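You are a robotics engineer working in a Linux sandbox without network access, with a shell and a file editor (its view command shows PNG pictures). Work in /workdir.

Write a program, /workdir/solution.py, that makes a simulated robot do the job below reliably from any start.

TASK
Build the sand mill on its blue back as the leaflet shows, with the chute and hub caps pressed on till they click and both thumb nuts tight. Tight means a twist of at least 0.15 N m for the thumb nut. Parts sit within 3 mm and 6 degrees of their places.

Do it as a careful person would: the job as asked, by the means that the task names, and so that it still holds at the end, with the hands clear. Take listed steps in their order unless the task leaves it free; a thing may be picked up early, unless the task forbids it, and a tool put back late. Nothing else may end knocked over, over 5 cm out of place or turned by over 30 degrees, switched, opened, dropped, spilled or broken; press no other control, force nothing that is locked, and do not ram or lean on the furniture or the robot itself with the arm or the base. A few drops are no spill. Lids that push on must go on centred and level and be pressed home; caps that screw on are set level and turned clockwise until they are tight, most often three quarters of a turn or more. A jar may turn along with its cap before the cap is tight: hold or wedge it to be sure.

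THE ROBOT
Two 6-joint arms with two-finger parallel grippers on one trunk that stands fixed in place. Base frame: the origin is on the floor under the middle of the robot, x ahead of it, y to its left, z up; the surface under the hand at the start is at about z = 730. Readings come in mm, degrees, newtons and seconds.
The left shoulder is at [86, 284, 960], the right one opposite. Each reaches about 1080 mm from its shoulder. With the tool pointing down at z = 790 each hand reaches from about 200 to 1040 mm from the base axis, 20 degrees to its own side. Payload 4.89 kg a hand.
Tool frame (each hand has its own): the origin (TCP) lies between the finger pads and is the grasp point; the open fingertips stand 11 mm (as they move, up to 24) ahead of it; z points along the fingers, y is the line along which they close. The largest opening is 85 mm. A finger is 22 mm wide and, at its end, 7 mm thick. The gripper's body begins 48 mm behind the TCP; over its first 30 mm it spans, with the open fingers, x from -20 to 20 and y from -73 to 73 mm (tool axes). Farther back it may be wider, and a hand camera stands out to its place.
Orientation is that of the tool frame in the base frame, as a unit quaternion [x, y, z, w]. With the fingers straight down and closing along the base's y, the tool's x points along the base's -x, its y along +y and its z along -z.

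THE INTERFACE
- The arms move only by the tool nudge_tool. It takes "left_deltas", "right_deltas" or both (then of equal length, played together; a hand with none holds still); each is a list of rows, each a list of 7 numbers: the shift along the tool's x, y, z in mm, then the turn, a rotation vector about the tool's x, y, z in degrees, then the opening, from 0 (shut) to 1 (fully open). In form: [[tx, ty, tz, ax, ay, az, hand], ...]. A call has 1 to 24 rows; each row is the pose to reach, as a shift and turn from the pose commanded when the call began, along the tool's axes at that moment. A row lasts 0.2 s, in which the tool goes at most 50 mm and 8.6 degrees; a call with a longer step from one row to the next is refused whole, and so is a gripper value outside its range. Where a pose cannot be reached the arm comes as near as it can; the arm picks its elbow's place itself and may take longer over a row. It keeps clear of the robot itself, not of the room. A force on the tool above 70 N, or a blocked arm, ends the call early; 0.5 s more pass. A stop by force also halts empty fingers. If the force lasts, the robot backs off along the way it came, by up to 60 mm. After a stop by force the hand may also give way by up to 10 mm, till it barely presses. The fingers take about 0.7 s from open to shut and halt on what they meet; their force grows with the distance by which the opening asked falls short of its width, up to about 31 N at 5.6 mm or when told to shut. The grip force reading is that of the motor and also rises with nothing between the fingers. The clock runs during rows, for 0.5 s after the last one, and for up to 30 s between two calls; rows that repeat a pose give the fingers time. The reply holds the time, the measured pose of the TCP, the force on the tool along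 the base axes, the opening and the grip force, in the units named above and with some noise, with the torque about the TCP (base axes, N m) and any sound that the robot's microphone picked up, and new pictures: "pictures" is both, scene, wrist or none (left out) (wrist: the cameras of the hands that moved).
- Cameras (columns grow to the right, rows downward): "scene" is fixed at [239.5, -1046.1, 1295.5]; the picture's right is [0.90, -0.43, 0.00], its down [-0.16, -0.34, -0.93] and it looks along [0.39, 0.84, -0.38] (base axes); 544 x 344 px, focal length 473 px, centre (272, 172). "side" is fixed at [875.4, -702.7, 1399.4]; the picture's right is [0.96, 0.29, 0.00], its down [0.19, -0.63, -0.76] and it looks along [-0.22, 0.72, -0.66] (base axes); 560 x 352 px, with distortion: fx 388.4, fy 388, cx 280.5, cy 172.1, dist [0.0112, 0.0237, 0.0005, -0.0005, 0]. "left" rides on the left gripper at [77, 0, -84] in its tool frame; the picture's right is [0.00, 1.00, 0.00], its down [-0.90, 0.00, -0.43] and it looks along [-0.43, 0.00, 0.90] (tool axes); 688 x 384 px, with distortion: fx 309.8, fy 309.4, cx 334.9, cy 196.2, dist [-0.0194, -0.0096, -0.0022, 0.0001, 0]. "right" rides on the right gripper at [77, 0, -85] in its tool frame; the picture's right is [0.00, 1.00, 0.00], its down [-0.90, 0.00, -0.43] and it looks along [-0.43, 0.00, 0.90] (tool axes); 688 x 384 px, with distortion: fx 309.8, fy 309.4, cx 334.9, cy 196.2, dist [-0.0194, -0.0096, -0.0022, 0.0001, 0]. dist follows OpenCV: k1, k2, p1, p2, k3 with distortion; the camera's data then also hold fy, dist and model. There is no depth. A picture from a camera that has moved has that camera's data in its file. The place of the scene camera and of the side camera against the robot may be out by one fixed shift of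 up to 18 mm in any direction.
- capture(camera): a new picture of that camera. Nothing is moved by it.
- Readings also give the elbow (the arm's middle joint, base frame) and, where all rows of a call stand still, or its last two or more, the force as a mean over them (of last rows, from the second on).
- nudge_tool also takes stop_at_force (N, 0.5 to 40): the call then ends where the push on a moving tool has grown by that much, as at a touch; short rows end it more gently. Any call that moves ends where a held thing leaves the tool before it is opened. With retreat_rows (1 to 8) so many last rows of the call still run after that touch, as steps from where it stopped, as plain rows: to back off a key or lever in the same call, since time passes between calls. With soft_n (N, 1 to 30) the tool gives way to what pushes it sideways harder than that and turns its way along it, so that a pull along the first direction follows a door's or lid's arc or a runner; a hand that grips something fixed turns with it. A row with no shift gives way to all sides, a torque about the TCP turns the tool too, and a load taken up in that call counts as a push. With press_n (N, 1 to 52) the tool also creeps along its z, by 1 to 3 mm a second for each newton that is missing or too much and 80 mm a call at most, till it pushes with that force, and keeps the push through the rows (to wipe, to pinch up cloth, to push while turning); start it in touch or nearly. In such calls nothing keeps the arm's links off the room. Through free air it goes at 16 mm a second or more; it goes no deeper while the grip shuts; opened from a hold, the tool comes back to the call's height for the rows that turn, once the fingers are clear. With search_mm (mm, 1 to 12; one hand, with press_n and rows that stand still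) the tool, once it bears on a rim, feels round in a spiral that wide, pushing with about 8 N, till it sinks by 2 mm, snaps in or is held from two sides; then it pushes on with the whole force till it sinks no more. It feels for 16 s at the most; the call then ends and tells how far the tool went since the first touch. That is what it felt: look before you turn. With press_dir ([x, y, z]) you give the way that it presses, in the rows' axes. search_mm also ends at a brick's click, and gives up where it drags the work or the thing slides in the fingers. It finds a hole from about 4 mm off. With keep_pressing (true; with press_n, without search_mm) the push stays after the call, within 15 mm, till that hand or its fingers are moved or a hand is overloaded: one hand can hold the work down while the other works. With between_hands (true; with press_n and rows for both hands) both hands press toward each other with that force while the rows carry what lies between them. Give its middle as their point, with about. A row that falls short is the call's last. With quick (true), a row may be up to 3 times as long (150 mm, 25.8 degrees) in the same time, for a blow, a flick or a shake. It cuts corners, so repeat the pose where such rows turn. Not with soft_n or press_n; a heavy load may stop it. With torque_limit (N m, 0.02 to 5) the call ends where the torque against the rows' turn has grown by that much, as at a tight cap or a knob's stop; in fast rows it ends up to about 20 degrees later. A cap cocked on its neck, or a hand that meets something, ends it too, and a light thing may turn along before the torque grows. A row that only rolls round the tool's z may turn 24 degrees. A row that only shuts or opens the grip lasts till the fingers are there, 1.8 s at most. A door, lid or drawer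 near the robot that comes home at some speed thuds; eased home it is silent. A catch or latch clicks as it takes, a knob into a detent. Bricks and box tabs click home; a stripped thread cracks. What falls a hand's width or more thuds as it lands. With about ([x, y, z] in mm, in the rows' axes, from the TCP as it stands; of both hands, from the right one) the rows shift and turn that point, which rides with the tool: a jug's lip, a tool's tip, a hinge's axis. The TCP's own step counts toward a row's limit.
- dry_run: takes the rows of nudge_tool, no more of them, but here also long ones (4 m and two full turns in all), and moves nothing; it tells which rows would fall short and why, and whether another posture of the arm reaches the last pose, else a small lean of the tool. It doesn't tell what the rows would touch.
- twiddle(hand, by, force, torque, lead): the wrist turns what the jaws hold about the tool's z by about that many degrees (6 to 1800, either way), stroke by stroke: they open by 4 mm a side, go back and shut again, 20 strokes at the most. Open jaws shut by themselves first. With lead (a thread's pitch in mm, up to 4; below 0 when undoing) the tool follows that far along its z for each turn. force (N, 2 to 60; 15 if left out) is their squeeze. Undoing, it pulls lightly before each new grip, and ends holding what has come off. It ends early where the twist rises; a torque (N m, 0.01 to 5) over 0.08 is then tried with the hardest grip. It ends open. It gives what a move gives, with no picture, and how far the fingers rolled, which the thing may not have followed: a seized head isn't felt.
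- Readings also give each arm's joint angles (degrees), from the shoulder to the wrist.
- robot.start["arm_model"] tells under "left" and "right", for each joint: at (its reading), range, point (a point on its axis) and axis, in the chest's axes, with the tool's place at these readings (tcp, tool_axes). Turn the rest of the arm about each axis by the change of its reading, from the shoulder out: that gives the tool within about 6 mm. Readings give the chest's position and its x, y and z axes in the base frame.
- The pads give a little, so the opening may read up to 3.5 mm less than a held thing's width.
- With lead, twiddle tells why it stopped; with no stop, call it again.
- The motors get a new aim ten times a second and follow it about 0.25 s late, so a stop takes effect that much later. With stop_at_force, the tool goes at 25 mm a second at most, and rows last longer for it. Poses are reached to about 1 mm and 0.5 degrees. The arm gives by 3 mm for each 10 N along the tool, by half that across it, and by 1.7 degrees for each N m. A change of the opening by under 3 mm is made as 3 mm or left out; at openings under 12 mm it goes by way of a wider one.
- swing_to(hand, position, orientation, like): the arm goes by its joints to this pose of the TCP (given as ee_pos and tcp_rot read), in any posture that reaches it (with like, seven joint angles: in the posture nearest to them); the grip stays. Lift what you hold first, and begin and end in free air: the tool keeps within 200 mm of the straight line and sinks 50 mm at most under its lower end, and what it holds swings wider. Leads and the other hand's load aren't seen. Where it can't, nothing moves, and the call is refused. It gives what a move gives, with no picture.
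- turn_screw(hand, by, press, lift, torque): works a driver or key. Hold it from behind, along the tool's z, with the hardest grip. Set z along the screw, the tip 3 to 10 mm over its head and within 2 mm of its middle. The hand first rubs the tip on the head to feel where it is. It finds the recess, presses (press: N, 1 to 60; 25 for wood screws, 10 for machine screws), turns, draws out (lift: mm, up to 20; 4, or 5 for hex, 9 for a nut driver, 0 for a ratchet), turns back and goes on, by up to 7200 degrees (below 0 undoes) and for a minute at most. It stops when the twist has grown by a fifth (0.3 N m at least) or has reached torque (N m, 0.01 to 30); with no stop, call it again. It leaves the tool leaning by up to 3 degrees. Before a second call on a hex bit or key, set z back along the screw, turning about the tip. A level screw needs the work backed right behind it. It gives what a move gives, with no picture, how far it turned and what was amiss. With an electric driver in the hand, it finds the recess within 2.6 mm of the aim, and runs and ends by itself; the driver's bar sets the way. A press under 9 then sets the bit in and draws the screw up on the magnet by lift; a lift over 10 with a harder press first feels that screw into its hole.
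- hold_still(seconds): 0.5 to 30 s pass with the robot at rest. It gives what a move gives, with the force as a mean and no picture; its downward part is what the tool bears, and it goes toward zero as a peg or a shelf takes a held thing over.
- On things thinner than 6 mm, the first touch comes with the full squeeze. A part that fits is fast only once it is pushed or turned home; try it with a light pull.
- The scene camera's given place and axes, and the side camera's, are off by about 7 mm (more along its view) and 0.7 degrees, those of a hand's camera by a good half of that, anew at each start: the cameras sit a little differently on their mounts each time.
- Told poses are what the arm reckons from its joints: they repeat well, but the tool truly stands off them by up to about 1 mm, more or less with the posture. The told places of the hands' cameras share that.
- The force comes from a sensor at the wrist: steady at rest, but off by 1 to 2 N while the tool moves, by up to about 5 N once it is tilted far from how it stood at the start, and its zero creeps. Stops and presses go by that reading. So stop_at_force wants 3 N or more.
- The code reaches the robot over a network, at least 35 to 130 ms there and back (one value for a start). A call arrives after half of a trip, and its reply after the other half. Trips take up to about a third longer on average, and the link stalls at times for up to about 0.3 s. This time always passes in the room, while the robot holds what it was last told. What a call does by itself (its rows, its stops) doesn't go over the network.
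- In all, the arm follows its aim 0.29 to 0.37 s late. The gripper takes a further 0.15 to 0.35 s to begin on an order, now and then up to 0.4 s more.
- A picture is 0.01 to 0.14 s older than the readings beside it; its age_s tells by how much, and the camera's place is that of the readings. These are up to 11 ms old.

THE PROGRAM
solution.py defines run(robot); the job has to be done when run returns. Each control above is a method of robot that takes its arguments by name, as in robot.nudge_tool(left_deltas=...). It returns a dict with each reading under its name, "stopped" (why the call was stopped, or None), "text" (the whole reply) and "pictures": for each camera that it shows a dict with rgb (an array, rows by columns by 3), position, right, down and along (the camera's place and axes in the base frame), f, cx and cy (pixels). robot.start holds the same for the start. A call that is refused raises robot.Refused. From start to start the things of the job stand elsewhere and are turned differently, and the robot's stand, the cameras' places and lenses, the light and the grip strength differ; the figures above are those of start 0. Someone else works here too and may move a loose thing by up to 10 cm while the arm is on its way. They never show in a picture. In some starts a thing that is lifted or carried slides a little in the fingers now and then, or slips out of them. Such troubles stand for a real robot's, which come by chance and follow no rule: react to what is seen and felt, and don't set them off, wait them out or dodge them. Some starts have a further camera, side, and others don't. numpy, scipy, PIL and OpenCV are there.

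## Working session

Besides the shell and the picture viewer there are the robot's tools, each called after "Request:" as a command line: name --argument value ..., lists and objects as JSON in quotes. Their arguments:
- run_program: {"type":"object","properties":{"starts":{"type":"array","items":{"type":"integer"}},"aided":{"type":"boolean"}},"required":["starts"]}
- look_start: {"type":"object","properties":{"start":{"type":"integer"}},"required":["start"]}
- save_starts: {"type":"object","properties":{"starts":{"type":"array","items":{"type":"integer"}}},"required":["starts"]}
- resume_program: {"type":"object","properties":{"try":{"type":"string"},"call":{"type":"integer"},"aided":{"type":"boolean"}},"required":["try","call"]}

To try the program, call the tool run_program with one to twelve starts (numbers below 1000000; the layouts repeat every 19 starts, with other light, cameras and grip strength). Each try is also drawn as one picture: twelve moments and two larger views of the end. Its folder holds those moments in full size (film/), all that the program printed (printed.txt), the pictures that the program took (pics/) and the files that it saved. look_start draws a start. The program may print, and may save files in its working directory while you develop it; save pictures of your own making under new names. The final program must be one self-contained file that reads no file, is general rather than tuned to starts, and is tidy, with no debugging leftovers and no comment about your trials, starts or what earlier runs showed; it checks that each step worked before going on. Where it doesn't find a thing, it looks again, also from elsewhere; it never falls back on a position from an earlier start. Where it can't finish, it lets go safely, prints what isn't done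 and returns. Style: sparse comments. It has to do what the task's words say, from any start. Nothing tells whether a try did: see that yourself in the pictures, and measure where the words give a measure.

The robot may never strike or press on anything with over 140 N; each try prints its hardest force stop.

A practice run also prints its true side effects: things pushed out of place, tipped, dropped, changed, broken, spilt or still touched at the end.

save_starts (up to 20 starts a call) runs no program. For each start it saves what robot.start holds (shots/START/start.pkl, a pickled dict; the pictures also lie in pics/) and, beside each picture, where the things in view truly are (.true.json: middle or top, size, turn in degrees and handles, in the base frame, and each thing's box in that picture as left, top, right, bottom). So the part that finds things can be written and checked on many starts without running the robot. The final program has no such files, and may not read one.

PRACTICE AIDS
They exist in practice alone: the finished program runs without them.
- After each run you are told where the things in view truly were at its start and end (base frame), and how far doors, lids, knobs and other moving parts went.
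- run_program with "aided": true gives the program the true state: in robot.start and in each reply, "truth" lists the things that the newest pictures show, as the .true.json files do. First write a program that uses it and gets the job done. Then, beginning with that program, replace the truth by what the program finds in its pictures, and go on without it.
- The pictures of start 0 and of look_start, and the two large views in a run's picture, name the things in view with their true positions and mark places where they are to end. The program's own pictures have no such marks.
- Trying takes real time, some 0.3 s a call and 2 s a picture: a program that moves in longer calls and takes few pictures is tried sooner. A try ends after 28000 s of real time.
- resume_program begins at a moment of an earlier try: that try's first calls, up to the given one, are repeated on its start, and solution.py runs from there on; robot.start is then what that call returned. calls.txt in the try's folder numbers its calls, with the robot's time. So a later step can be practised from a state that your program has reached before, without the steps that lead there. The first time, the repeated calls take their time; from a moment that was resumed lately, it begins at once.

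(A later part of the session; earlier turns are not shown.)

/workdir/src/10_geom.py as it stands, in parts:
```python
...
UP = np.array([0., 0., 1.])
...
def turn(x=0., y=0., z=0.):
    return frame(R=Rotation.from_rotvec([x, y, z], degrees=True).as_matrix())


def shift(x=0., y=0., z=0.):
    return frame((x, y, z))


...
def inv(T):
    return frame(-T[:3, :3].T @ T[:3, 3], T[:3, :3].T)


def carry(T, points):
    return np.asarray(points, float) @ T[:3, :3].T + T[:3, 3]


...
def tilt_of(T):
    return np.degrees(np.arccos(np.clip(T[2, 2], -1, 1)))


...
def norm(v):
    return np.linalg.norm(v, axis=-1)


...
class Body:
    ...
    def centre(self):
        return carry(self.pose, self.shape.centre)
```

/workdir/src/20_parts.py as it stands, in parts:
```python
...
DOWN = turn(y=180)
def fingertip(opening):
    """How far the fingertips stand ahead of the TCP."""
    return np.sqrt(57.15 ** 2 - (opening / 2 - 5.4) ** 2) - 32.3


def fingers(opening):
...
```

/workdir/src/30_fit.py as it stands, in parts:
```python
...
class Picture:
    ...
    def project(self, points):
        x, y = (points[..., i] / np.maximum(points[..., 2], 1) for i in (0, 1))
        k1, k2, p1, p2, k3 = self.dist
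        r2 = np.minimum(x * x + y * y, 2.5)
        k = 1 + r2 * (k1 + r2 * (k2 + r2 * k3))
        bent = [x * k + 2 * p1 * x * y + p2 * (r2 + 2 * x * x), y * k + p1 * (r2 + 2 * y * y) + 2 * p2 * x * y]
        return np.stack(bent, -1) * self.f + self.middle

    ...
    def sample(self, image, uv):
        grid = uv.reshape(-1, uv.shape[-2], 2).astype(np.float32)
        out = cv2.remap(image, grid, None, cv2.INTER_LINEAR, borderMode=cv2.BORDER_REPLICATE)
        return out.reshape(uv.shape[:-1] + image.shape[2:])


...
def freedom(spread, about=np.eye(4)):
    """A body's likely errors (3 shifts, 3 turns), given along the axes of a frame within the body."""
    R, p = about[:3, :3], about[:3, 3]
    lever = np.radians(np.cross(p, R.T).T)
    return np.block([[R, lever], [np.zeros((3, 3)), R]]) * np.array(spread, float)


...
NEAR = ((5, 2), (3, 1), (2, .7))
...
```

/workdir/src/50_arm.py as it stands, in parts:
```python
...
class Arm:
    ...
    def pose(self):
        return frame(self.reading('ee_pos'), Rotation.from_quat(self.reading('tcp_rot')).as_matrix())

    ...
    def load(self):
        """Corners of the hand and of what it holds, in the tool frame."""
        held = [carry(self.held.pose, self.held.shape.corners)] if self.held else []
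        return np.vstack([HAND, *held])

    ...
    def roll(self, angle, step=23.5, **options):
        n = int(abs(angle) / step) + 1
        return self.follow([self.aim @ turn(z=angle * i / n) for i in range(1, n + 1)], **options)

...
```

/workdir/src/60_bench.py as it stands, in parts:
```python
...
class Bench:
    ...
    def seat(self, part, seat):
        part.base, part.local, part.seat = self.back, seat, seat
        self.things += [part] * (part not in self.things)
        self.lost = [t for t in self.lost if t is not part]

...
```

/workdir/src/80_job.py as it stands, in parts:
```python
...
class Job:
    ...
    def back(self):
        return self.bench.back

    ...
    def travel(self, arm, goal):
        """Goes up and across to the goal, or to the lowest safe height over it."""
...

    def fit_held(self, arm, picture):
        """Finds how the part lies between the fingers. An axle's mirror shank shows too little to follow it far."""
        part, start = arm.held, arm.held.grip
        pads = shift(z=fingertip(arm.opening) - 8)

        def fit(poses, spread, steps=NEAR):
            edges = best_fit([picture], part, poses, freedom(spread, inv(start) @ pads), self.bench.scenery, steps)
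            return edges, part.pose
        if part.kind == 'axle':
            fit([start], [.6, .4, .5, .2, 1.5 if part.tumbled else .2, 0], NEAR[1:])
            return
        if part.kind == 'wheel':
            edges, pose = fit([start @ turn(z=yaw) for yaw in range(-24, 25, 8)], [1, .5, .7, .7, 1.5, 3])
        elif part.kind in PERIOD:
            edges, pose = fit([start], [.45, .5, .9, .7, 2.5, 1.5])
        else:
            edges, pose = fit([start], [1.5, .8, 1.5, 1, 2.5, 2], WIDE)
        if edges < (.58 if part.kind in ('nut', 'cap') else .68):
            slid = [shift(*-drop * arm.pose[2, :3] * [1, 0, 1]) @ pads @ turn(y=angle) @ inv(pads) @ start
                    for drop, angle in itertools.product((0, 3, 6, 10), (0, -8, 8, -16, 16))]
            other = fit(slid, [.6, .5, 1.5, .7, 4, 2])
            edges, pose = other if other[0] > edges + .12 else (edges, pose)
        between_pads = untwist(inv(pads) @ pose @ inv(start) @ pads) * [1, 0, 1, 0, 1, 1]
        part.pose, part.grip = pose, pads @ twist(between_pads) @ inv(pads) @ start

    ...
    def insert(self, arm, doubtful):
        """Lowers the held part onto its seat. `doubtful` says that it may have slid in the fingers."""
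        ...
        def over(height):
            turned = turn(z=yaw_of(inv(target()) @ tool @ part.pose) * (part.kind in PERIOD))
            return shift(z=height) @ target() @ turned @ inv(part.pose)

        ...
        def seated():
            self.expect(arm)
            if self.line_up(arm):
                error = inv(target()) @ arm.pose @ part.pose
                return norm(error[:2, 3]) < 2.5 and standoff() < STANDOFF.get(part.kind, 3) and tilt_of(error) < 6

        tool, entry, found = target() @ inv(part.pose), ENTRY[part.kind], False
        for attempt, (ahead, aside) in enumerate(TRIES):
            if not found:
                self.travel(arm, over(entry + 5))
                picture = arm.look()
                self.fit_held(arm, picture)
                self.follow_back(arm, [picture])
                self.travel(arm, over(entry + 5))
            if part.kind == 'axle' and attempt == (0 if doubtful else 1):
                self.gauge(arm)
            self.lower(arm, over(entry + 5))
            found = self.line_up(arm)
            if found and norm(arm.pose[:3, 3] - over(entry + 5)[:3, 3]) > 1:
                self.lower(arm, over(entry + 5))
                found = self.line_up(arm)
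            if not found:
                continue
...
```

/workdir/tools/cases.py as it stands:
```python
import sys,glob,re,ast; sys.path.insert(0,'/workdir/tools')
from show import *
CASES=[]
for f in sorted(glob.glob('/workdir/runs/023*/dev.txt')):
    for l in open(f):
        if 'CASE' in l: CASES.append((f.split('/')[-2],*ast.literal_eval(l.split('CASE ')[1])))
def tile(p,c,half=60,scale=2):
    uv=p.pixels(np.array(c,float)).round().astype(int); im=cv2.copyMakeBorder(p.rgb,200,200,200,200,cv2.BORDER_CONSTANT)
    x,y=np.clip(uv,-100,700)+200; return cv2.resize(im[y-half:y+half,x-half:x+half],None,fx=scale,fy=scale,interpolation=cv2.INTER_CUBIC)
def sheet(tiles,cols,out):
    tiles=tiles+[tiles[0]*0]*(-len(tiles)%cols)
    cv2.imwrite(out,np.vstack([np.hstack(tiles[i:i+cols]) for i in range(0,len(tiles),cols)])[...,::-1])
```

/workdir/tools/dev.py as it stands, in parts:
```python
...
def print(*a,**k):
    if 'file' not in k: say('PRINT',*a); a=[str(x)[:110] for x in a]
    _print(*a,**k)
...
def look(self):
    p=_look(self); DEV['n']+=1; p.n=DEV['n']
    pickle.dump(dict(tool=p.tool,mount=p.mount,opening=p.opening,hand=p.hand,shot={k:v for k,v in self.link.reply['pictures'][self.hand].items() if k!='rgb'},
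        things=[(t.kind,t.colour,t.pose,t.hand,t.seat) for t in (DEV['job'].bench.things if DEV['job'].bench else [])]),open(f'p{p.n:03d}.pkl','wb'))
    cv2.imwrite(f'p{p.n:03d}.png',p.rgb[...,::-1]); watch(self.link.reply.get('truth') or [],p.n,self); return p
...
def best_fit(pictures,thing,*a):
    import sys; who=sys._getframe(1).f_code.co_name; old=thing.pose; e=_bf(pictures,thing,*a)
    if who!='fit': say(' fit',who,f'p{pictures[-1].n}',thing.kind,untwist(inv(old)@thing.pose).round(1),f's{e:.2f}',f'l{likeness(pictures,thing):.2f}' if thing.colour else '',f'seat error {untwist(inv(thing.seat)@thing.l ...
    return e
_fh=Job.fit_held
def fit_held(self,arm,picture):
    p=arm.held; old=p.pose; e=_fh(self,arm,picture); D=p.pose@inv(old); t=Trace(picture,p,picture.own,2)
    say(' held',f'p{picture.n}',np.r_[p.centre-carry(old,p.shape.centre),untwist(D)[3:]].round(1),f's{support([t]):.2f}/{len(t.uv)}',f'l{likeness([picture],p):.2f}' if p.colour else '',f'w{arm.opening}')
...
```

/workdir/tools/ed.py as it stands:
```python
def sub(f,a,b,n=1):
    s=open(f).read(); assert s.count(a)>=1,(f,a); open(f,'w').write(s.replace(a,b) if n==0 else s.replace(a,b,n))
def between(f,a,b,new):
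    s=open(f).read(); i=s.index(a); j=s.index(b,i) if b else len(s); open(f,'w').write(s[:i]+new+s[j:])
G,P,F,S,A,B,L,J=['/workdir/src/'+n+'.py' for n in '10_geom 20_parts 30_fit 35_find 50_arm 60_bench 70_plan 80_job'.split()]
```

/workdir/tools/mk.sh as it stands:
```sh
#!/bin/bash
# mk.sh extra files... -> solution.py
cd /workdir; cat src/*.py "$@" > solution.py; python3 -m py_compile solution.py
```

```bash
cd /workdir; cat > /tmp/s2.py <<'EOF'
import sys; sys.path.insert(0,'/workdir/tools')
from offline import *
import os
heights=np.arange(-40,40,.25)
if not os.path.exists('/tmp/axq.pkl'):
    rows=pickle.load(open('/tmp/axles.pkl','rb')); out=[]
    for r in rows:
        try: p,T=load(r[0],r[1])
        except Exception as e: continue
        a=[t for t in T if t.hand and t.kind=='axle']
        if not a: continue
        a=a[0]; d=a.pose[:3,:3].T@(r[2]-a.centre); a.pose=shift(y=r[2][1]-a.centre[1])@a.pose
        pts=carry(a.pose,heights[:,None]*UP)
        uv=np.array([p.project(carry(inv(p.mount),pts+[0,y,0])) for y in np.arange(-5,5.1,.5)])
        rgb=p.sample(cv2.GaussianBlur(p.rgb.astype(np.float32),(0,0),.7),uv)
        out.append((r[0],r[1],rgb,d,r[3],r[5],tilt_of(p.tool@DOWN),(p.tool@a.pose)[2,3]-730))
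    pickle.dump(out,open('/tmp/axq.pkl','wb'))
out=pickle.load(open('/tmp/axq.pkl','rb'))
high=np.array([o[7]>50 for o in out])
ok=np.array([o[4]<3 and o[5]<3 and o[6]<35 and np.hypot(*o[3][:2])<2 for o in out]); print(ok.sum(),(ok&high).sum())
def mean(v,a,b): return np.mean([np.roll(v,-k,axis=0) for k in range(int(a*4),int(b*4)+1)],0)
def run(name,f,ok,show=False):
    R=[]
    for o in out:
        s=f(o[2]); s[(heights<-30)|(heights>14)]=-9; i=s.argmax(); R.append((heights[i]-o[3][2],s[i],s[abs(heights-heights[i])>5].max()))
    R=np.array(R); m=np.median(R[ok,0]); e=R[:,0]-m
    print(name,m.round(1),np.percentile(e[ok],[0,1,5,25,75,95,99,100]).round(1),'peak',np.percentile(R[ok,1],[0,1,5,50]).round(2),'2nd',np.percentile(R[ok,2],[50,95,99,100]).round(2))
    if show:
        for o,k,h,x,r in zip(out,ok,high,e,R):
            if h and abs(x)>2 and r[1]>show: print(o[0],o[1],k,o[3].round(1),o[4],round(o[6]),round(x,1),r[1:].round(2))
def diff(c):
    c=np.log(c+15); mid=c[6:15]; l,r=c[:3].mean(0),c[-3:].mean(0)
    return np.minimum(norm(mid-l),norm(mid-r)).mean(0)
def f1(c): d=diff(c); return mean(d,.5,6)-mean(d,-6,-.5)
def f2(c):
    c=np.log(c+15); step=lambda v:norm(mean(v,1,3)-mean(v,-3,-1))
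    return step(c[7:14].mean(0))-np.maximum(step(c[:3].mean(0)),step(c[-3:].mean(0)))
run('diff',f1,ok&high); run('step',f2,ok&high); run('both',lambda c:f1(c)+f2(c),ok&high,.01)
run('both low',lambda c:f1(c)+f2(c),ok&~high)
EOF
python3 /tmp/s2.py
```

```text
437 128
diff -3.3 [-2.5 -2.3 -1.6 -0.7  0.8 13.1 25.2 27. ] peak [0.08 0.11 0.19 0.34] 2nd [0.12 0.34 0.38 0.4 ]
step -3.8 [-21.  -11.7  -2.3  -0.9   0.5   1.7   2.8  16.2] peak [0.01 0.02 0.07 0.24] 2nd [0.02 0.05 0.09 0.11]
both -3.6 [-2.5 -2.2 -1.7 -0.8  0.5  2.3  5.4  8.9] peak [0.08 0.1  0.26 0.56] 2nd [0.11 0.2  0.29 0.52]
016_start59 38 False [-1.3 -5.5 -1.8] 24.0 7 -13.3 [0.78 0.18]
016_start59 39 False [-1.5 -5.8 -2.3] 18.0 0 -11.8 [0.8 0.2]
016_start59 43 False [-1.6 -4.1  1. ] 53.0 8 5.1 [0.04 0.02]
016_start59 44 False [-2.8 -9.   3.9] 45.0 0 -6.3 [1.14 0.15]
016_start59 53 True [-0.3 -0.   1.6] 2.0 1 3.7 [0.08 0.07]
016_start59 71 False [0.1 1.4 3. ] 26.0 2 -25.6 [0.51 0.04]
016_start59 72 False [-0.3  1.8  2.9] 26.0 0 -24.0 [0.7  0.15]
016_start61 37 True [ 0.2 -0.2  0.7] 0.0 0 -2.1 [0.31 0.08]
019_start60 31 True [0.2 0.2 0.1] 0.0 0 -2.5 [0.26 0.09]
019_start70 24 True [-0.8 -0.9 -0.1] 0.0 0 3.4 [0.56 0.52]
020_start78 47 True [ 0.5 -0.1  0.8] 0.0 0 2.5 [0.27 0.08]
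020_start79 33 True [-0.1  0.6  0.4] 0.0 0 2.9 [0.2  0.15]
020_start82 41 True [-0.3 -0.1  0.5] 0.0 0 -2.2 [0.51 0.08]
024_start89 43 True [0.1 0.5 0.6] 1.0 0 -2.2 [0.7  0.14]
024_start90 28 True [-0.4 -0.6 -0.3] 0.0 0 8.9 [0.21 0.19]
025_start206 27 True [ 0.5 -0.8  0. ] 1.0 0 6.1 [0.08 0.06]
025_start78 31 True [-0.2  0.2  0.9] 0.0 0 2.7 [0.34 0.02]
026_start210 90 False [ 1.3 -0.7 -1.1] 177.0 70 -2.3 [0.27 0.07]
027_start215 27 False [-0.3  0.2  0.1] 1.0 70 -5.0 [0.04 0.04]
027_start215 63 False [-0.4 -1.5 -0.3] 90.0 10 16.5 [ 0.05 -0.01]
027_start215 69 False [-2.1  1.2  0.4] 2.0 70 -4.7 [0.29 0.04]
027_start218 28 False [-1.1  0.3 -1.8] 91.0 0 -12.1 [1.02 1.01]
027_start218 34 False [-0.8  0.5 -1.3] 0.0 70 -9.6 [0.15 0.12]
032_start231 48 False [-0.4  2.3  1.1] 7.0 0 -10.7 [0.53 0.14]
both low -11.3 [-15.9 -13.1  -7.8  -5.5   1.4   8.6  13.2  14.5] peak [0.32 0.4  0.49 0.91] 2nd [0.58 0.92 1.04 1.21]
```

```bash
cd /workdir; sed -n 1,75p src/10_geom.py; sed -n '/^# Finding a part that has fallen/,$p' src/35_find.py
```

```text
"""Builds the sand mill on its blue back, in the order of the leaflet."""
import contextlib
import copy
import functools
import itertools

import cv2
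import numpy as np
from scipy import fft, ndimage
from scipy.spatial import cKDTree
from scipy.spatial.transform import Rotation

HANDS = ('left', 'right')
UP = np.array([0., 0., 1.])
TABLE = 730.


# Geometry: poses are 4 x 4 matrices, lengths are mm, angles are degrees.

def frame(p=(0, 0, 0), R=np.eye(3)):
    T = np.eye(4)
    T[:3, :3], T[:3, 3] = R, p
    return T


def turn(x=0., y=0., z=0.):
    return frame(R=Rotation.from_rotvec([x, y, z], degrees=True).as_matrix())


def shift(x=0., y=0., z=0.):
    return frame((x, y, z))


def flat(x, y, z, yaw=0.):
    return shift(x, y, z) @ turn(z=yaw)


def twist(v):
    return shift(*v[:3]) @ turn(*v[3:])


def untwist(T):
    return np.r_[T[:3, 3], Rotation.from_matrix(T[:3, :3]).as_rotvec(degrees=True)]


def inv(T):
    return frame(-T[:3, :3].T @ T[:3, 3], T[:3, :3].T)


def carry(T, points):
    return np.asarray(points, float) @ T[:3, :3].T + T[:3, 3]


def yaw_of(T):
    return np.degrees(np.arctan2(T[1, 0] - T[0, 1], T[0, 0] + T[1, 1]))


def tilt_of(T):
    return np.degrees(np.arccos(np.clip(T[2, 2], -1, 1)))


def bearing(v):
    return np.degrees(np.arctan2(v[1], v[0]))


def wrap(angle, period=360.):
    return (angle + period / 2) % period - period / 2


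def norm(v):
    return np.linalg.norm(v, axis=-1)


def unit(v):
    return v / np.maximum(norm(v), 1e-9)[..., None]
# Finding a part that has fallen, and may lie any way up.

def strays(picture, kind, colour, known):
    """Points on the patches of a colour that the known things leave unexplained."""
    shown, open_view = colours(picture, colour)
    same = [t for t in known if t.colour == colour and not t.hand or t.kind == 'leaflet']
    free = cv2.dilate(silhouette(picture, same), np.ones((7, 7))) == 0
    picture.masks[colour], picture.masks[colour,] = shown & free, open_view & free
    found, thing = [], Thing(kind, colour)
    for middle, area in patches(picture, colour):
        thing.pose = shift(*picture.on_level(middle, TABLE + 15)[0] - thing.shape.centre)
        if .25 < area / (overlap(picture, thing)[2] + 1) < 3:
            found.append(thing.centre)
    return found


def without(picture, known):
    """The picture with the edges of the known things blotted out; the face of the back's plate stays."""
    back = [t for t in known if t.kind == 'back']
    plate = silhouette(picture, back, slice(1))
    mask = (silhouette(picture, [t for t in known if not t.hand and t not in back])
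            | silhouette(picture, back, slice(1, None)) | plate - cv2.erode(plate, np.ones((7, 7))))
    picture = copy.copy(picture)
    picture.slopes = [image * (cv2.dilate(mask, np.ones((5, 5))) == 0)[..., None] for image in picture.slopes]
    return picture


def rods(pictures, middle, known, size):
    """Votes, places and yaws of short bands of parallel edges, such as a lying axle makes."""
    pictures, peaks = [without(picture, known) for picture in pictures], []
    for z, yaw in itertools.product(TABLE + np.array([3, 7, 11]), range(0, 180, 4)):
        xy = middle[:2] + grid(size) @ turn(z=yaw)[:2, :2].T
        along = np.mean([np.maximum(edge_field(picture, xy, z).real, 0) for picture in pictures], 0)
        pieces = cv2.blur(along, (13, 7))
        band = [np.roll(pieces, k, 1) for k in (-18, -6, 6, 18)]
        ends, sides = [np.roll(pieces, k, 1) for k in (-34, 34)], [np.roll(np.mean(band, 0), k, 0) for k in (-9, 9)]
        votes = (np.mean(band, 0) + np.min(band, 0) - np.sum(ends, 0) - np.mean(sides, 0))[15:-15, 35:-35]
        peaks.append((votes.max(), np.r_[xy[15:-15, 35:-35].reshape(-1, 2)[votes.argmax()], z], yaw))
    return apart(peaks, 4)


def uprights(pictures, middle, known, size):
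    """Likewise for the bands that a standing axle makes, which lead away from each camera."""
    pictures, xy = [without(picture, known) for picture in pictures], middle[:2] + grid(size)
    outward = [np.exp(-2j * np.angle((xy - picture.camera[:2, 3]) @ [1, 1j])) for picture in pictures]

    def piece(height):
        return cv2.blur(np.mean([np.maximum((edge_field(picture, xy, TABLE + height + more) * out).real, 0)
                                 for picture, out in zip(pictures, outward) for more in (-3, 3)], 0), (7, 7))
    band = [piece(height) for height in (11, 23, 35, 47)]
    votes = np.mean(band, 0) + np.min(band, 0) - piece(-14) - piece(72) - cv2.blur(np.mean(band, 0), (31, 31))
    tops = np.argwhere(votes == ndimage.maximum_filter(votes, 21))
    return apart([(votes[i, j], np.r_[xy[i, j], TABLE + 25], 0) for i, j in tops], 3)


def bar_poses(pictures, spot, known, size):
    shape, pictures = SHAPES['bar'], [without(picture, known) for picture in pictures]
    return [resting(shape, np.eye(4), [*xy, z], yaw) for z in TABLE + np.array([3, 13])
            for _, xy, yaw in outlined(pictures, shape, BAR_THICK, z, spot, size=size)]


def hints(pictures, kind, colour, spot, known):
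    """Points at which wide views may show the part, the likeliest first."""
    if kind == 'axle':
        peaks = [(norm(point - spot) / 400 - votes - bonus, point) for finder, bonus in ((rods, 0), (uprights, .3))
                 for votes, point, _ in finder(pictures, spot, known, 384)]
        points = [point for _, point in sorted(peaks, key=lambda peak: peak[0])]
    elif kind == 'bar':
        points = [carry(pose, SHAPES[kind].centre) for pose in bar_poses(pictures, spot, known, 512)]
    else:
        points = [point for picture in pictures for point in strays(picture, kind, colour, known)]
        points.sort(key=lambda point: norm(point - spot))
    return [point for i, point in enumerate(points) if all(norm(point - other) > 25 for other in points[:i])]


def attitudes(kind):
    """All ways up, some 20 degrees apart."""
    return [turn(z=yaw) @ turn(y=tilt) @ turn(z=roll) for tilt in np.linspace(0, 180, 9)
            for yaw in np.arange(0, 360, 22.5 / (np.sin(np.radians(tilt)) + .01))
            for roll in range(0, PERIOD.get(kind, 360), 20)]


def coloured_poses(pictures, thing, spot, known):
    """Poses near the spot in which the thing fills the patches of its colour in views from several sides."""
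    across, sums = .01 * np.eye(3), .01 * spot
    for picture in pictures:
        for point in sorted(strays(picture, thing.kind, thing.colour, known), key=lambda p: norm(p - spot))[:1]:
            ray = unit(point - picture.camera[:3, 3])
            off_ray = np.eye(3) - np.outer(ray, ray)
            across, sums = across + off_ray, sums + off_ray @ point
    centre, middle = np.linalg.solve(across, sums), shift(*thing.shape.centre)
    ways = [lambda pose, a, way=way: pose @ middle @ twist(a * way) @ inv(middle)
            for way in np.diag([1.5 + thing.shape.size / 15] * 3 + [10] * 3)]

    def score(pose):
        thing.pose = pose
        return likeness(pictures, thing)
    ranked = sorted((shift(*centre) @ T @ inv(middle) for T in attitudes(thing.kind)), key=score, reverse=True)
    starts, poses = [], []
    for up in (1, -1):
        thing.pose = next(pose for pose in ranked if pose[2, 2] * up > .99)
        climb(pictures, thing, ways[:3] + ways[5:])
        poses.append(thing.pose)
    for pose in ranked:
        turns = (inv(other) @ pose for other in starts)
        if len(starts) < 10 and all((tilt_of(T) if thing.kind in PERIOD else norm(untwist(T)[3:])) > 35 for T in turns):
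            thing.pose = pose
            climb(pictures, thing, ways)
            starts, poses = starts + [pose], poses + [thing.pose]
    return poses


def locate(pictures, kind, colour, spot, known):
    """The part near the spot, in the pose that explains most edges of close views; with its score."""
    thing, results = Thing(kind, colour), []
    middle = shift(*thing.shape.centre)
    if kind == 'axle':
        votes, point, _ = uprights(pictures, spot, known, 80)[0]
        edges = best_fit(pictures, thing, [shift(*point[:2], TABLE + 3)], level(thing, 1.5, 1.5), known)
        standing, (lying, point, yaw) = .1 + votes / 2 + edges, rods(pictures, spot, known, 120)[0]
        if lying > standing:
            thing.pose = flat(*point, yaw) @ turn(y=90) @ inv(middle)
        return .1 + max(lying, standing), thing
    if kind == 'bar':
        poses = [pose @ middle @ turn(x=tilt) @ inv(middle) for pose in bar_poses(pictures, spot, known, 256)
                 for tilt in (0, -6, 6)]
    else:
        poses = coloured_poses(pictures, thing, spot, known)
    for thing.pose in poses:
        for steps in (WIDE[kind != 'bar':4], NEAR):
            traces = refine(pictures, {thing: freedom([3, 3, 3, 6, 6, 6], middle)}, known, steps)[thing]
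        hits = np.concatenate([t.hits() for t in traces] + [np.zeros(0)])
        alike = .5 if kind == 'bar' else likeness(pictures, thing)
        if carry(thing.pose, thing.shape.corners)[:, 2].min() > TABLE - 3:
            results.append((alike * (hits.sum() - .6 * len(hits)), merit(thing, alike, support(traces)), thing.pose))
    _, score, thing.pose = max(results, key=lambda r: r[0], default=(0, 0, thing.pose))
    return score, thing
```

```bash
cd /workdir; cat > /tmp/e.py <<'EOF'
exec(open('/workdir/tools/ed.py').read())
sub(G,'from scipy import fft, ndimage\n','from scipy import fft, ndimage, optimize\n')
sub(S,'''# Finding a part that has fallen, and may lie any way up.
''','''def axle_ends(picture, axle):
    """How far along the held axle's supposed axis its tip and top are seen from their places, and if clearly.

    At the tip the mirror shank ceases to differ from what lies beside it; the top is a colourless spot."""
    def rise(values, *windows):
        before, after = (np.mean([np.roll(values, -k, 0) for k in range(*window)], 0) for window in windows)
        return after - before
    heights = np.arange(-40, 80, .25)
    points = carry(axle.pose, heights[:, None] * UP) + np.linspace((0, -5, 0), (0, 5, 0), 21)[:, None]
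    rgb = picture.sample(cv2.GaussianBlur(picture.rgb.astype(np.float32), (0, 0), .9),
                         picture.project(carry(inv(picture.mount), points)))
    light = np.log(rgb + 15)
    shank, sides = light[6:15], (light[:3].mean(0), light[-3:].mean(0))
    contrast = np.min([norm(shank - side) for side in sides], 0).mean(0)
    own, *beside = (norm(rise(strip, (-12, -3), (4, 13))) for strip in (shank.mean(0), *sides))
    tip = (rise(contrast, (-24, -1), (2, 25)) + own - np.max(beside, 0)) * (abs(heights + 8) < 22)
    top = rise(np.log(np.ptp(rgb[10], axis=1) + 10), (-12, 5), (10, 17)) * (abs(heights - 44) < 16)
    return heights[[tip.argmax(), top.argmax()]] - (-3.6, 51.6), np.array([tip.max() > .3, top.max() > 1])


def slippage(picture, axle, pads, high):
    """How the held axle has slid and tilted between the pads. Its tip shows only `high` over the back."""
    misses, clear = axle_ends(picture, axle)
    clear[0] &= high
    if (abs(misses) * clear).max() < 2.5:
        return np.eye(4)
    ends, to_camera = np.array([0 * UP, axle.shape.high * UP]), inv(picture.mount)
    seen = picture.project(carry(to_camera @ axle.pose, ends + misses[:, None] * UP))

    def slip(x):
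        return pads @ turn(y=x[1] * clear[0]) @ inv(pads) @ shift(*x[0] * axle.pose[:3, 2])

    def errors(x):
        return np.r_[(picture.project(carry(to_camera @ slip(x) @ axle.pose, ends)) - seen)[clear, 1], x / 20]
    return slip(optimize.least_squares(errors, (0., 0.)).x)


# Finding a part that has fallen, and may lie any way up.
''')
sub(J,'''    def fit_held(self, arm, picture):
        """Finds how the part lies between the fingers. An axle's mirror shank shows too little to follow it far."""''',
'''    def fit_held(self, arm, picture, knocked=False):
        """Finds how the part lies between the fingers. `knocked` says that it has just missed its seat."""''')
sub(J,'''NEAR[1:])
            return
        if part.kind == 'wheel':''','''NEAR[1:])
            slip = slippage(picture, part, pads, knocked)
            part.pose, part.grip = slip @ part.pose, slip @ start
            return
        if part.kind == 'wheel':''')
sub(J,'''            if not found:
                self.travel(arm, over(entry + 5))
                picture = arm.look()
                self.fit_held(arm, picture)
''','''            if not found or part.kind == 'axle':
                self.travel(arm, over(entry + 5))
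                picture = arm.look()
                self.fit_held(arm, picture, attempt > 0)
''')
sub(J,'attempt == (0 if doubtful else 1)','attempt == (0 if doubtful else 3)')
sub('/workdir/tools/dev.py','''def fit_held(self,arm,picture):
    p=arm.held; old=p.pose; e=_fh(self,arm,picture);''','''def fit_held(self,arm,picture,*a):
    p=arm.held; old=p.pose; e=_fh(self,arm,picture,*a);''')
EOF
python3 /tmp/e.py; tools/mk.sh tools/dev.py; cat > /tmp/s3.py <<'EOF'
import sys; sys.path.insert(0,'/workdir/tools')
from offline import *
rows=pickle.load(open('/tmp/axles.pkl','rb')); n=0
for r in rows:
    try: p,T=load(r[0],r[1])
    except Exception as e: continue
    a=[t for t in T if t.hand and t.kind=='axle']
    if not a: continue
    a=a[0]; pads=shift(z=fingertip(p.opening)-8); high=(p.tool@a.pose)[2,3]-730>50
    d0=r[2]-a.centre
    best_fit([p],a,[a.pose],freedom([.6,.4,.5,.2,.2,0],inv(a.pose)@pads),T,NEAR[1:])
    S=slippage(p,a,pads,high); a.pose=S@a.pose; n+=1
    if abs(S-np.eye(4)).max()>0 and not r[0].startswith(('016_start59','020_start76','024_start89')) or norm(r[2]-a.centre)>2.5 and not r[0].startswith('016'):
        print(r[0],r[1],'H' if high else ' ',f'lean {tilt_of(p.tool@DOWN):.0f}','err',d0.round(1),'->',(r[2]-a.centre).round(1),'tilt',r[3],f'{tilt_of(p.tool@a.pose):.0f}')
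print(n)
EOF
python3 /tmp/s3.py
```

```text
019_start70 33   lean 2 err [ 5.  -0.4 -4.1] -> [ 5.  -0.4 -4.1] tilt 2.0 0
019_start70 34   lean 1 err [ 4.5 -1.2 -4.1] -> [ 4.5 -1.2 -4.1] tilt 1.0 0
019_start76 31   lean 9 err [ 1.3  0.6 -4.3] -> [-0.1  0.7  3.7] tilt 9.0 0
019_start76 32   lean 9 err [ 1.1  0.3 -4.2] -> [-0.1  0.4  3.9] tilt 8.0 0
019_start76 43   lean 0 err [-0.4  0.  -0.7] -> [-0.3  0.1  2.7] tilt 1.0 0
019_start83 28   lean 8 err [0.6 0.2 3.2] -> [0.7 0.2 3.2] tilt 8.0 0
019_start83 29   lean 3 err [ 2.3  0.2 -5.6] -> [ 2.3  0.1 -5.6] tilt 3.0 0
019_start83 30   lean 3 err [ 2.7 -0.2 -5.2] -> [ 2.8 -0.2 -5.2] tilt 3.0 0
019_start83 38   lean 1 err [-17.4   4.    5.2] -> [-16.9   3.9   5.5] tilt 33.0 0
025_start78 31 H lean 0 err [ 0.2 -0.2 -0.9] -> [ 1.  -0.4  0. ] tilt 0.0 1
027_start212 39   lean 0 err [-0.8 -0.8  0.5] -> [-0.7 -0.8  7. ] tilt 0.0 0
027_start218 28 H lean 0 err [-1.8 -0.3 -1.1] -> [ 5.9 -0.3  1.2] tilt 91.0 96
031_start238 82 H lean 0 err [-0.6 -0.8 15. ] -> [-0.6 -0.6  0.6] tilt 1.0 0
031_start238 83 H lean 0 err [ 0.4 -0.6 15. ] -> [ 0.2 -0.6  0.7] tilt 1.0 0
031_start238 85   lean 0 err [ 0.6 -0.5 -0.2] -> [ 0.6 -0.4  2.4] tilt 1.0 0
032_start231 30   lean 0 err [ 0.5 -0.4 14. ] -> [ 0.5 -0.5  0.2] tilt 1.0 0
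032_start231 31   lean 1 err [ 0.4  0.3 13.7] -> [0.2 0.3 0.9] tilt 0.0 1
032_start231 32   lean 0 err [ 0.2 -0.3 11.2] -> [ 0.  -0.4  1. ] tilt 2.0 0
032_start231 38   lean 0 err [ 2.4 -0.2 -0.3] -> [ 2.7 -0.2 -0.1] tilt 4.0 0
032_start231 39   lean 0 err [ 2.7 -0.6 -0.1] -> [ 2.8 -0.7  0. ] tilt 4.0 0
032_start231 40   lean 0 err [ 2.6 -0.6 -0.6] -> [ 2.9 -0.6 -0.4] tilt 4.0 0
032_start231 41   lean 0 err [ 2.6 -0.3 -0.5] -> [ 2.9 -0.3 -0.3] tilt 6.0 0
032_start231 43   lean 0 err [ 2.5  0.1 -0.5] -> [ 2.7  0.1 -0.3] tilt 6.0 0
032_start231 44   lean 0 err [ 2.7 -0.5 -0.4] -> [ 2.7 -0.6 -0.4] tilt 6.0 0
032_start231 45   lean 0 err [ 2.3 -0.  -0.7] -> [ 2.  -0.   3.3] tilt 7.0 0
032_start231 48 H lean 0 err [ 2.3 -0.4 -1.1] -> [-0.4 -0.1  0.9] tilt 7.0 7
032_start231 49   lean 0 err [ 3.7 -0.4  0.3] -> [ 4.2 -0.6  0.6] tilt 8.0 0
032_start231 50   lean 0 err [ 4.  -0.8 -0.1] -> [ 3.8 -0.8 -0.1] tilt 9.0 0
032_start231 51   lean 0 err [ 4.  -0.8  0.1] -> [ 4.5 -0.8  0.4] tilt 9.0 0
032_start231 52   lean 0 err [ 3.4 -0.1 -0.3] -> [ 3.1 -0.1 -0.5] tilt 9.0 0
032_start231 53   lean 0 err [ 3.1 -0.2 -0.4] -> [ 2.9 -0.3 -0.6] tilt 10.0 0
032_start231 54   lean 0 err [ 4.1 -0.3 -0.3] -> [ 4.4 -0.3 -0.1] tilt 10.0 0
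032_start231 55   lean 0 err [ 3.7 -0.  -0.6] -> [ 3.6 -0.1  3.2] tilt 12.0 1
032_start231 56   lean 0 err [ 3.8 -0.9 -0.5] -> [ 3.7 -0.9 -0.6] tilt 11.0 0
032_start231 57   lean 0 err [ 4.1 -0.4 -0.9] -> [ 4.2 -0.5 -0.8] tilt 12.0 0
547
```

```bash
cd /workdir; cat > /tmp/e.py <<'EOF'
exec(open('/workdir/tools/ed.py').read())
sub(S,'''def slippage(picture, axle, pads, high):
    """How the held axle has slid and tilted between the pads. Its tip shows only `high` over the back."""
    misses, clear = axle_ends(picture, axle)
    clear[0] &= high
''','''def slippage(picture, axle, pads, knocked):
    """How the held axle has moved between the pads. It can only have slid outward, unless it was knocked."""
    misses, clear = axle_ends(picture, axle)
    clear &= [knocked, knocked or misses[1] < 0]
''')
sub(J,'''`knocked` says that it has just missed its seat."""''','''`knocked`: it has missed its seat, and is now well clear."""''')
EOF
python3 /tmp/e.py; tools/mk.sh tools/dev.py; python3 /tmp/s3.py | grep -v "231 [345][0-9]  \|019_" ; cp -r src old/src_l
```

```text
025_start78 31 H lean 0 err [ 0.2 -0.2 -0.9] -> [ 1.  -0.4  0. ] tilt 0.0 1
027_start218 28 H lean 0 err [-1.8 -0.3 -1.1] -> [ 5.9 -0.3  1.2] tilt 91.0 96
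031_start238 82 H lean 0 err [-0.6 -0.8 15. ] -> [-0.6 -0.6  0.6] tilt 1.0 0
031_start238 83 H lean 0 err [ 0.4 -0.6 15. ] -> [ 0.2 -0.6  0.7] tilt 1.0 0
032_start231 48 H lean 0 err [ 2.3 -0.4 -1.1] -> [-0.4 -0.1  0.9] tilt 7.0 7
547
```

Request:
run_program --starts '[231,235,228,238]' --aided true

```text
start 231: the program ran to its end; ended at 997 s after 537 calls; force stops 0; side effects: none; picture: runs/033_start231/film.png
truly, at the start (base frame, mm): sand mill back middle [592.0, 550.0, 762.0], turned 148.0 degrees; cross bar middle [762.0, 333.0, 748.0], turned -39.0 degrees; steel axle middle [270.0, 682.0, 760.0], turned -45.0 degrees; red paddle wheel middle [517.0, 691.0, 749.0], turned -43.0 degrees; steel axle middle [305.0, 646.0, 760.0], turned -45.0 degrees; yellow paddle wheel middle [382.0, 829.0, 749.0], turned 83.0 degrees; steel axle middle [341.0, 611.0, 760.0], turned -45.0 degrees; green paddle wheel middle [456.0, 752.0, 749.0], turned -87.0 degrees; sand hopper middle [902.0, 334.0, 754.0], turned -22.0 degrees; mill foot middle [861.0, 267.0, 754.0], turned -39.0 degrees; hub cap middle [397.0, 714.0, 740.0], turned 58.0 degrees; hub cap middle [492.0, 651.0, 740.0], turned 179.0 degrees; hub cap middle [402.0, 554.0, 740.0], turned 81.0 degrees; sand chute middle [850.0, 194.0, 751.0], turned -39.0 degrees; thumb nut middle [615.0, 359.0, 737.0], turned 114.0 degrees; thumb nut middle [813.0, 166.0, 741.0], turned -39.0 degrees
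truly, at the end (base frame, mm): sand mill back middle [583.0, 465.0, 762.0], turned 67.0 degrees; cross bar middle [587.0, 452.0, 782.0], turned 68.0 degrees; red paddle wheel middle [552.0, 490.0, 758.0], turned -127.0 degrees; yellow paddle wheel middle [591.0, 446.0, 758.0], turned -52.0 degrees; green paddle wheel middle [648.0, 450.0, 758.0], turned -113.0 degrees; sand hopper middle [493.0, 502.0, 755.0], turned 67.0 degrees; mill foot middle [684.0, 423.0, 755.0], turned 67.0 degrees; hub cap middle [552.0, 490.0, 788.0], turned 18.0 degrees; hub cap middle [590.0, 446.0, 788.0], turned -138.0 degrees; hub cap middle [648.0, 451.0, 788.0], turned 127.0 degrees; sand chute middle [537.0, 449.0, 752.0], turned 67.0 degrees; thumb nut middle [669.0, 396.0, 789.0], turned -44.0 degrees; thumb nut middle [490.0, 470.0, 789.0], turned -62.0 degrees; wheel tray middle [390.0, 696.0, 738.0], turned -45.0 degrees
END 0 left; t 997 real 2032

start 235: the program ran to its end; ended at 1078 s after 601 calls; force stops 0; side effects: none; picture: runs/033_start235/film.png
truly, at the start (base frame, mm): sand mill back middle [907.0, 136.0, 762.0], turned 101.0 degrees; cross bar middle [864.0, -103.0, 748.0], turned -92.0 degrees; steel axle middle [773.0, 491.0, 760.0], turned -90.0 degrees; red paddle wheel middle [1057.0, 454.0, 745.0], turned -116.0 degrees; steel axle middle [773.0, 441.0, 760.0], turned -90.0 degrees; yellow paddle wheel middle [900.0, 506.0, 749.0], turned 99.0 degrees; steel axle middle [773.0, 391.0, 760.0], turned -90.0 degrees; green paddle wheel middle [908.0, 416.0, 749.0], turned -56.0 degrees; sand hopper middle [949.0, -258.0, 754.0], turned 82.0 degrees; mill foot middle [871.0, -222.0, 754.0], turned -92.0 degrees; hub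 cap middle [830.0, 390.0, 740.0], turned 119.0 degrees; hub cap middle [888.0, 339.0, 740.0], turned -90.0 degrees; hub cap middle [782.0, 249.0, 736.0], turned 99.0 degrees; sand chute middle [806.0, -257.0, 751.0], turned -92.0 degrees; thumb nut middle [820.0, 19.0, 737.0], turned 10.0 degrees; thumb nut middle [761.0, -244.0, 741.0], turned -92.0 degrees
truly, at the end (base frame, mm): sand mill back middle [737.0, 101.0, 762.0], turned 15.0 degrees; cross bar middle [730.0, 91.0, 782.0], turned 16.0 degrees; red paddle wheel middle [739.0, 142.0, 758.0], turned -105.0 degrees; yellow paddle wheel middle [728.0, 85.0, 758.0], turned -50.0 degrees; green paddle wheel middle [766.0, 41.0, 758.0], turned -60.0 degrees; sand hopper middle [711.0, 195.0, 755.0], turned 15.0 degrees; mill foot middle [767.0, -4.0, 755.0], turned 15.0 degrees; hub cap middle [727.0, 85.0, 788.0], turned 92.0 degrees; hub cap middle [738.0, 142.0, 788.0], turned -104.0 degrees; hub cap middle [766.0, 41.0, 788.0], turned 71.0 degrees; sand chute middle [696.0, 127.0, 752.0], turned 15.0 degrees; thumb nut middle [684.0, 178.0, 789.0], turned -27.0 degrees; thumb nut middle [736.0, -9.0, 789.0], turned -89.0 degrees
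END 0 left; t 1078 real 2047

start 228: the program ran to its end; ended at 1022 s after 573 calls; force stops 0; side effects: none; picture: runs/033_start228/film.png
truly, at the start (base frame, mm): sand mill back middle [760.0, 83.0, 762.0], turned -91.0 degrees; cross bar middle [748.0, -209.0, 748.0], turned -88.0 degrees; steel axle middle [677.0, 389.0, 760.0], turned -90.0 degrees; red paddle wheel middle [866.0, 279.0, 749.0], turned 28.0 degrees; steel axle middle [677.0, 339.0, 760.0], turned -90.0 degrees; yellow paddle wheel middle [850.0, 390.0, 749.0], turned -73.0 degrees; steel axle middle [677.0, 289.0, 760.0], turned -90.0 degrees; green paddle wheel middle [770.0, 302.0, 749.0], turned -159.0 degrees; sand hopper middle [980.0, -258.0, 750.0], turned -105.0 degrees; mill foot middle [764.0, -327.0, 754.0], turned -88.0 degrees; hub cap middle [770.0, 368.0, 740.0], turned 41.0 degrees; hub cap middle [789.0, 214.0, 740.0], turned 76.0 degrees; hub cap middle [689.0, 257.0, 740.0], turned -56.0 degrees; sand chute middle [702.0, -367.0, 751.0], turned -88.0 degrees; thumb nut middle [699.0, -279.0, 741.0], turned -121.0 degrees; thumb nut middle [657.0, -358.0, 741.0], turned -88.0 degrees
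truly, at the end (base frame, mm): sand mill back middle [724.0, -14.0, 762.0], turned -97.0 degrees; cross bar middle [717.0, -3.0, 782.0], turned -97.0 degrees; steel axle middle [712.0, 1.0, 761.0], turned -127.0 degrees; red paddle wheel middle [761.0, -31.0, 758.0], turned -37.0 degrees; steel axle middle [657.0, -18.0, 761.0], turned -111.0 degrees; yellow paddle wheel middle [712.0, 1.0, 758.0], turned -82.0 degrees; steel axle middle [760.0, -31.0, 761.0], turned -112.0 degrees; green paddle wheel middle [657.0, -19.0, 758.0], turned -172.0 degrees; sand hopper middle [821.0, -26.0, 755.0], turned -97.0 degrees; mill foot middle [616.0, -1.0, 755.0], turned -97.0 degrees; hub cap middle [761.0, -30.0, 788.0], turned 6.0 degrees; hub cap middle [658.0, -18.0, 788.0], turned 111.0 degrees; hub cap middle [712.0, 2.0, 788.0], turned -64.0 degrees; sand chute middle [763.0, 14.0, 752.0], turned -98.0 degrees; thumb nut middle [623.0, 29.0, 789.0], turned 5.0 degrees; thumb nut middle [815.0, 6.0, 789.0], turned -105.0 degrees
END 0 left; t 1022 real 2005

start 238: the program ran to its end; ended at 1751 s after 970 calls; force stops 0; side effects: none; picture: runs/033_start238/film.png
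truly, at the start (base frame, mm): sand mill back middle [825.0, -21.0, 762.0], turned -16.0 degrees; cross bar middle [769.0, -245.0, 748.0], turned -89.0 degrees; steel axle middle [673.0, 341.0, 760.0], turned -90.0 degrees; red paddle wheel middle [825.0, 176.0, 749.0], turned 147.0 degrees; steel axle middle [673.0, 291.0, 760.0], turned -90.0 degrees; yellow paddle wheel middle [846.0, 341.0, 749.0], turned -73.0 degrees; steel axle middle [673.0, 241.0, 760.0], turned -90.0 degrees; green paddle wheel middle [751.0, 273.0, 749.0], turned 173.0 degrees; sand hopper middle [854.0, -334.0, 754.0], turned -99.0 degrees; mill foot middle [781.0, -364.0, 754.0], turned -89.0 degrees; hub cap middle [849.0, 265.0, 740.0], turned 176.0 degrees; hub cap middle [749.0, 160.0, 740.0], turned 110.0 degrees; hub cap middle [690.0, 153.0, 740.0], turned 17.0 degrees; sand chute middle [718.0, -402.0, 751.0], turned -89.0 degrees; thumb nut middle [689.0, -323.0, 741.0], turned -33.0 degrees; thumb nut middle [673.0, -391.0, 741.0], turned -89.0 degrees
truly, at the end (base frame, mm): sand mill back middle [766.0, -21.0, 762.0], turned -21.0 degrees; cross bar middle [769.0, -245.0, 748.0], turned -89.0 degrees; steel axle middle [626.0, -85.0, 733.0], turned 162.0 degrees; red paddle wheel middle [850.0, 140.0, 753.0], turned 147.0 degrees; steel axle middle [748.0, -29.0, 761.0], turned -110.0 degrees; yellow paddle wheel middle [875.0, 303.0, 750.0], turned -73.0 degrees; steel axle middle [791.0, 12.0, 761.0], turned -140.0 degrees; green paddle wheel middle [785.0, 235.0, 751.0], turned 172.0 degrees; sand hopper middle [854.0, -334.0, 754.0], turned -99.0 degrees; mill foot middle [781.0, -364.0, 754.0], turned -89.0 degrees; hub cap middle [875.0, 228.0, 743.0], turned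 176.0 degrees; hub cap middle [782.0, 122.0, 745.0], turned 111.0 degrees; hub cap middle [725.0, 116.0, 745.0], turned 18.0 degrees; sand chute middle [718.0, -402.0, 751.0], turned -89.0 degrees; thumb nut middle [689.0, -323.0, 741.0], turned -33.0 degrees; thumb nut middle [673.0, -391.0, 741.0], turned -89.0 degrees
Trying again: the axle slipped out of the hand.
Trying again: the axle slipped out of the hand.
Trying again: the axle is not on its seat.
Trying again: the axle slipped out of the hand.
Trying again: the axle did not go onto its seat.
Trying again: the axle did not go onto its seat.
Trying again: the axle did not go onto its seat.
Trying again: the axle did not go onto its seat.
Gave up: the axle did not go onto its seat. Not done: axle, chute, wheel, wheel, wheel, hopper, foot, bar, nut
END 13 left; t 1751 real 2456
```

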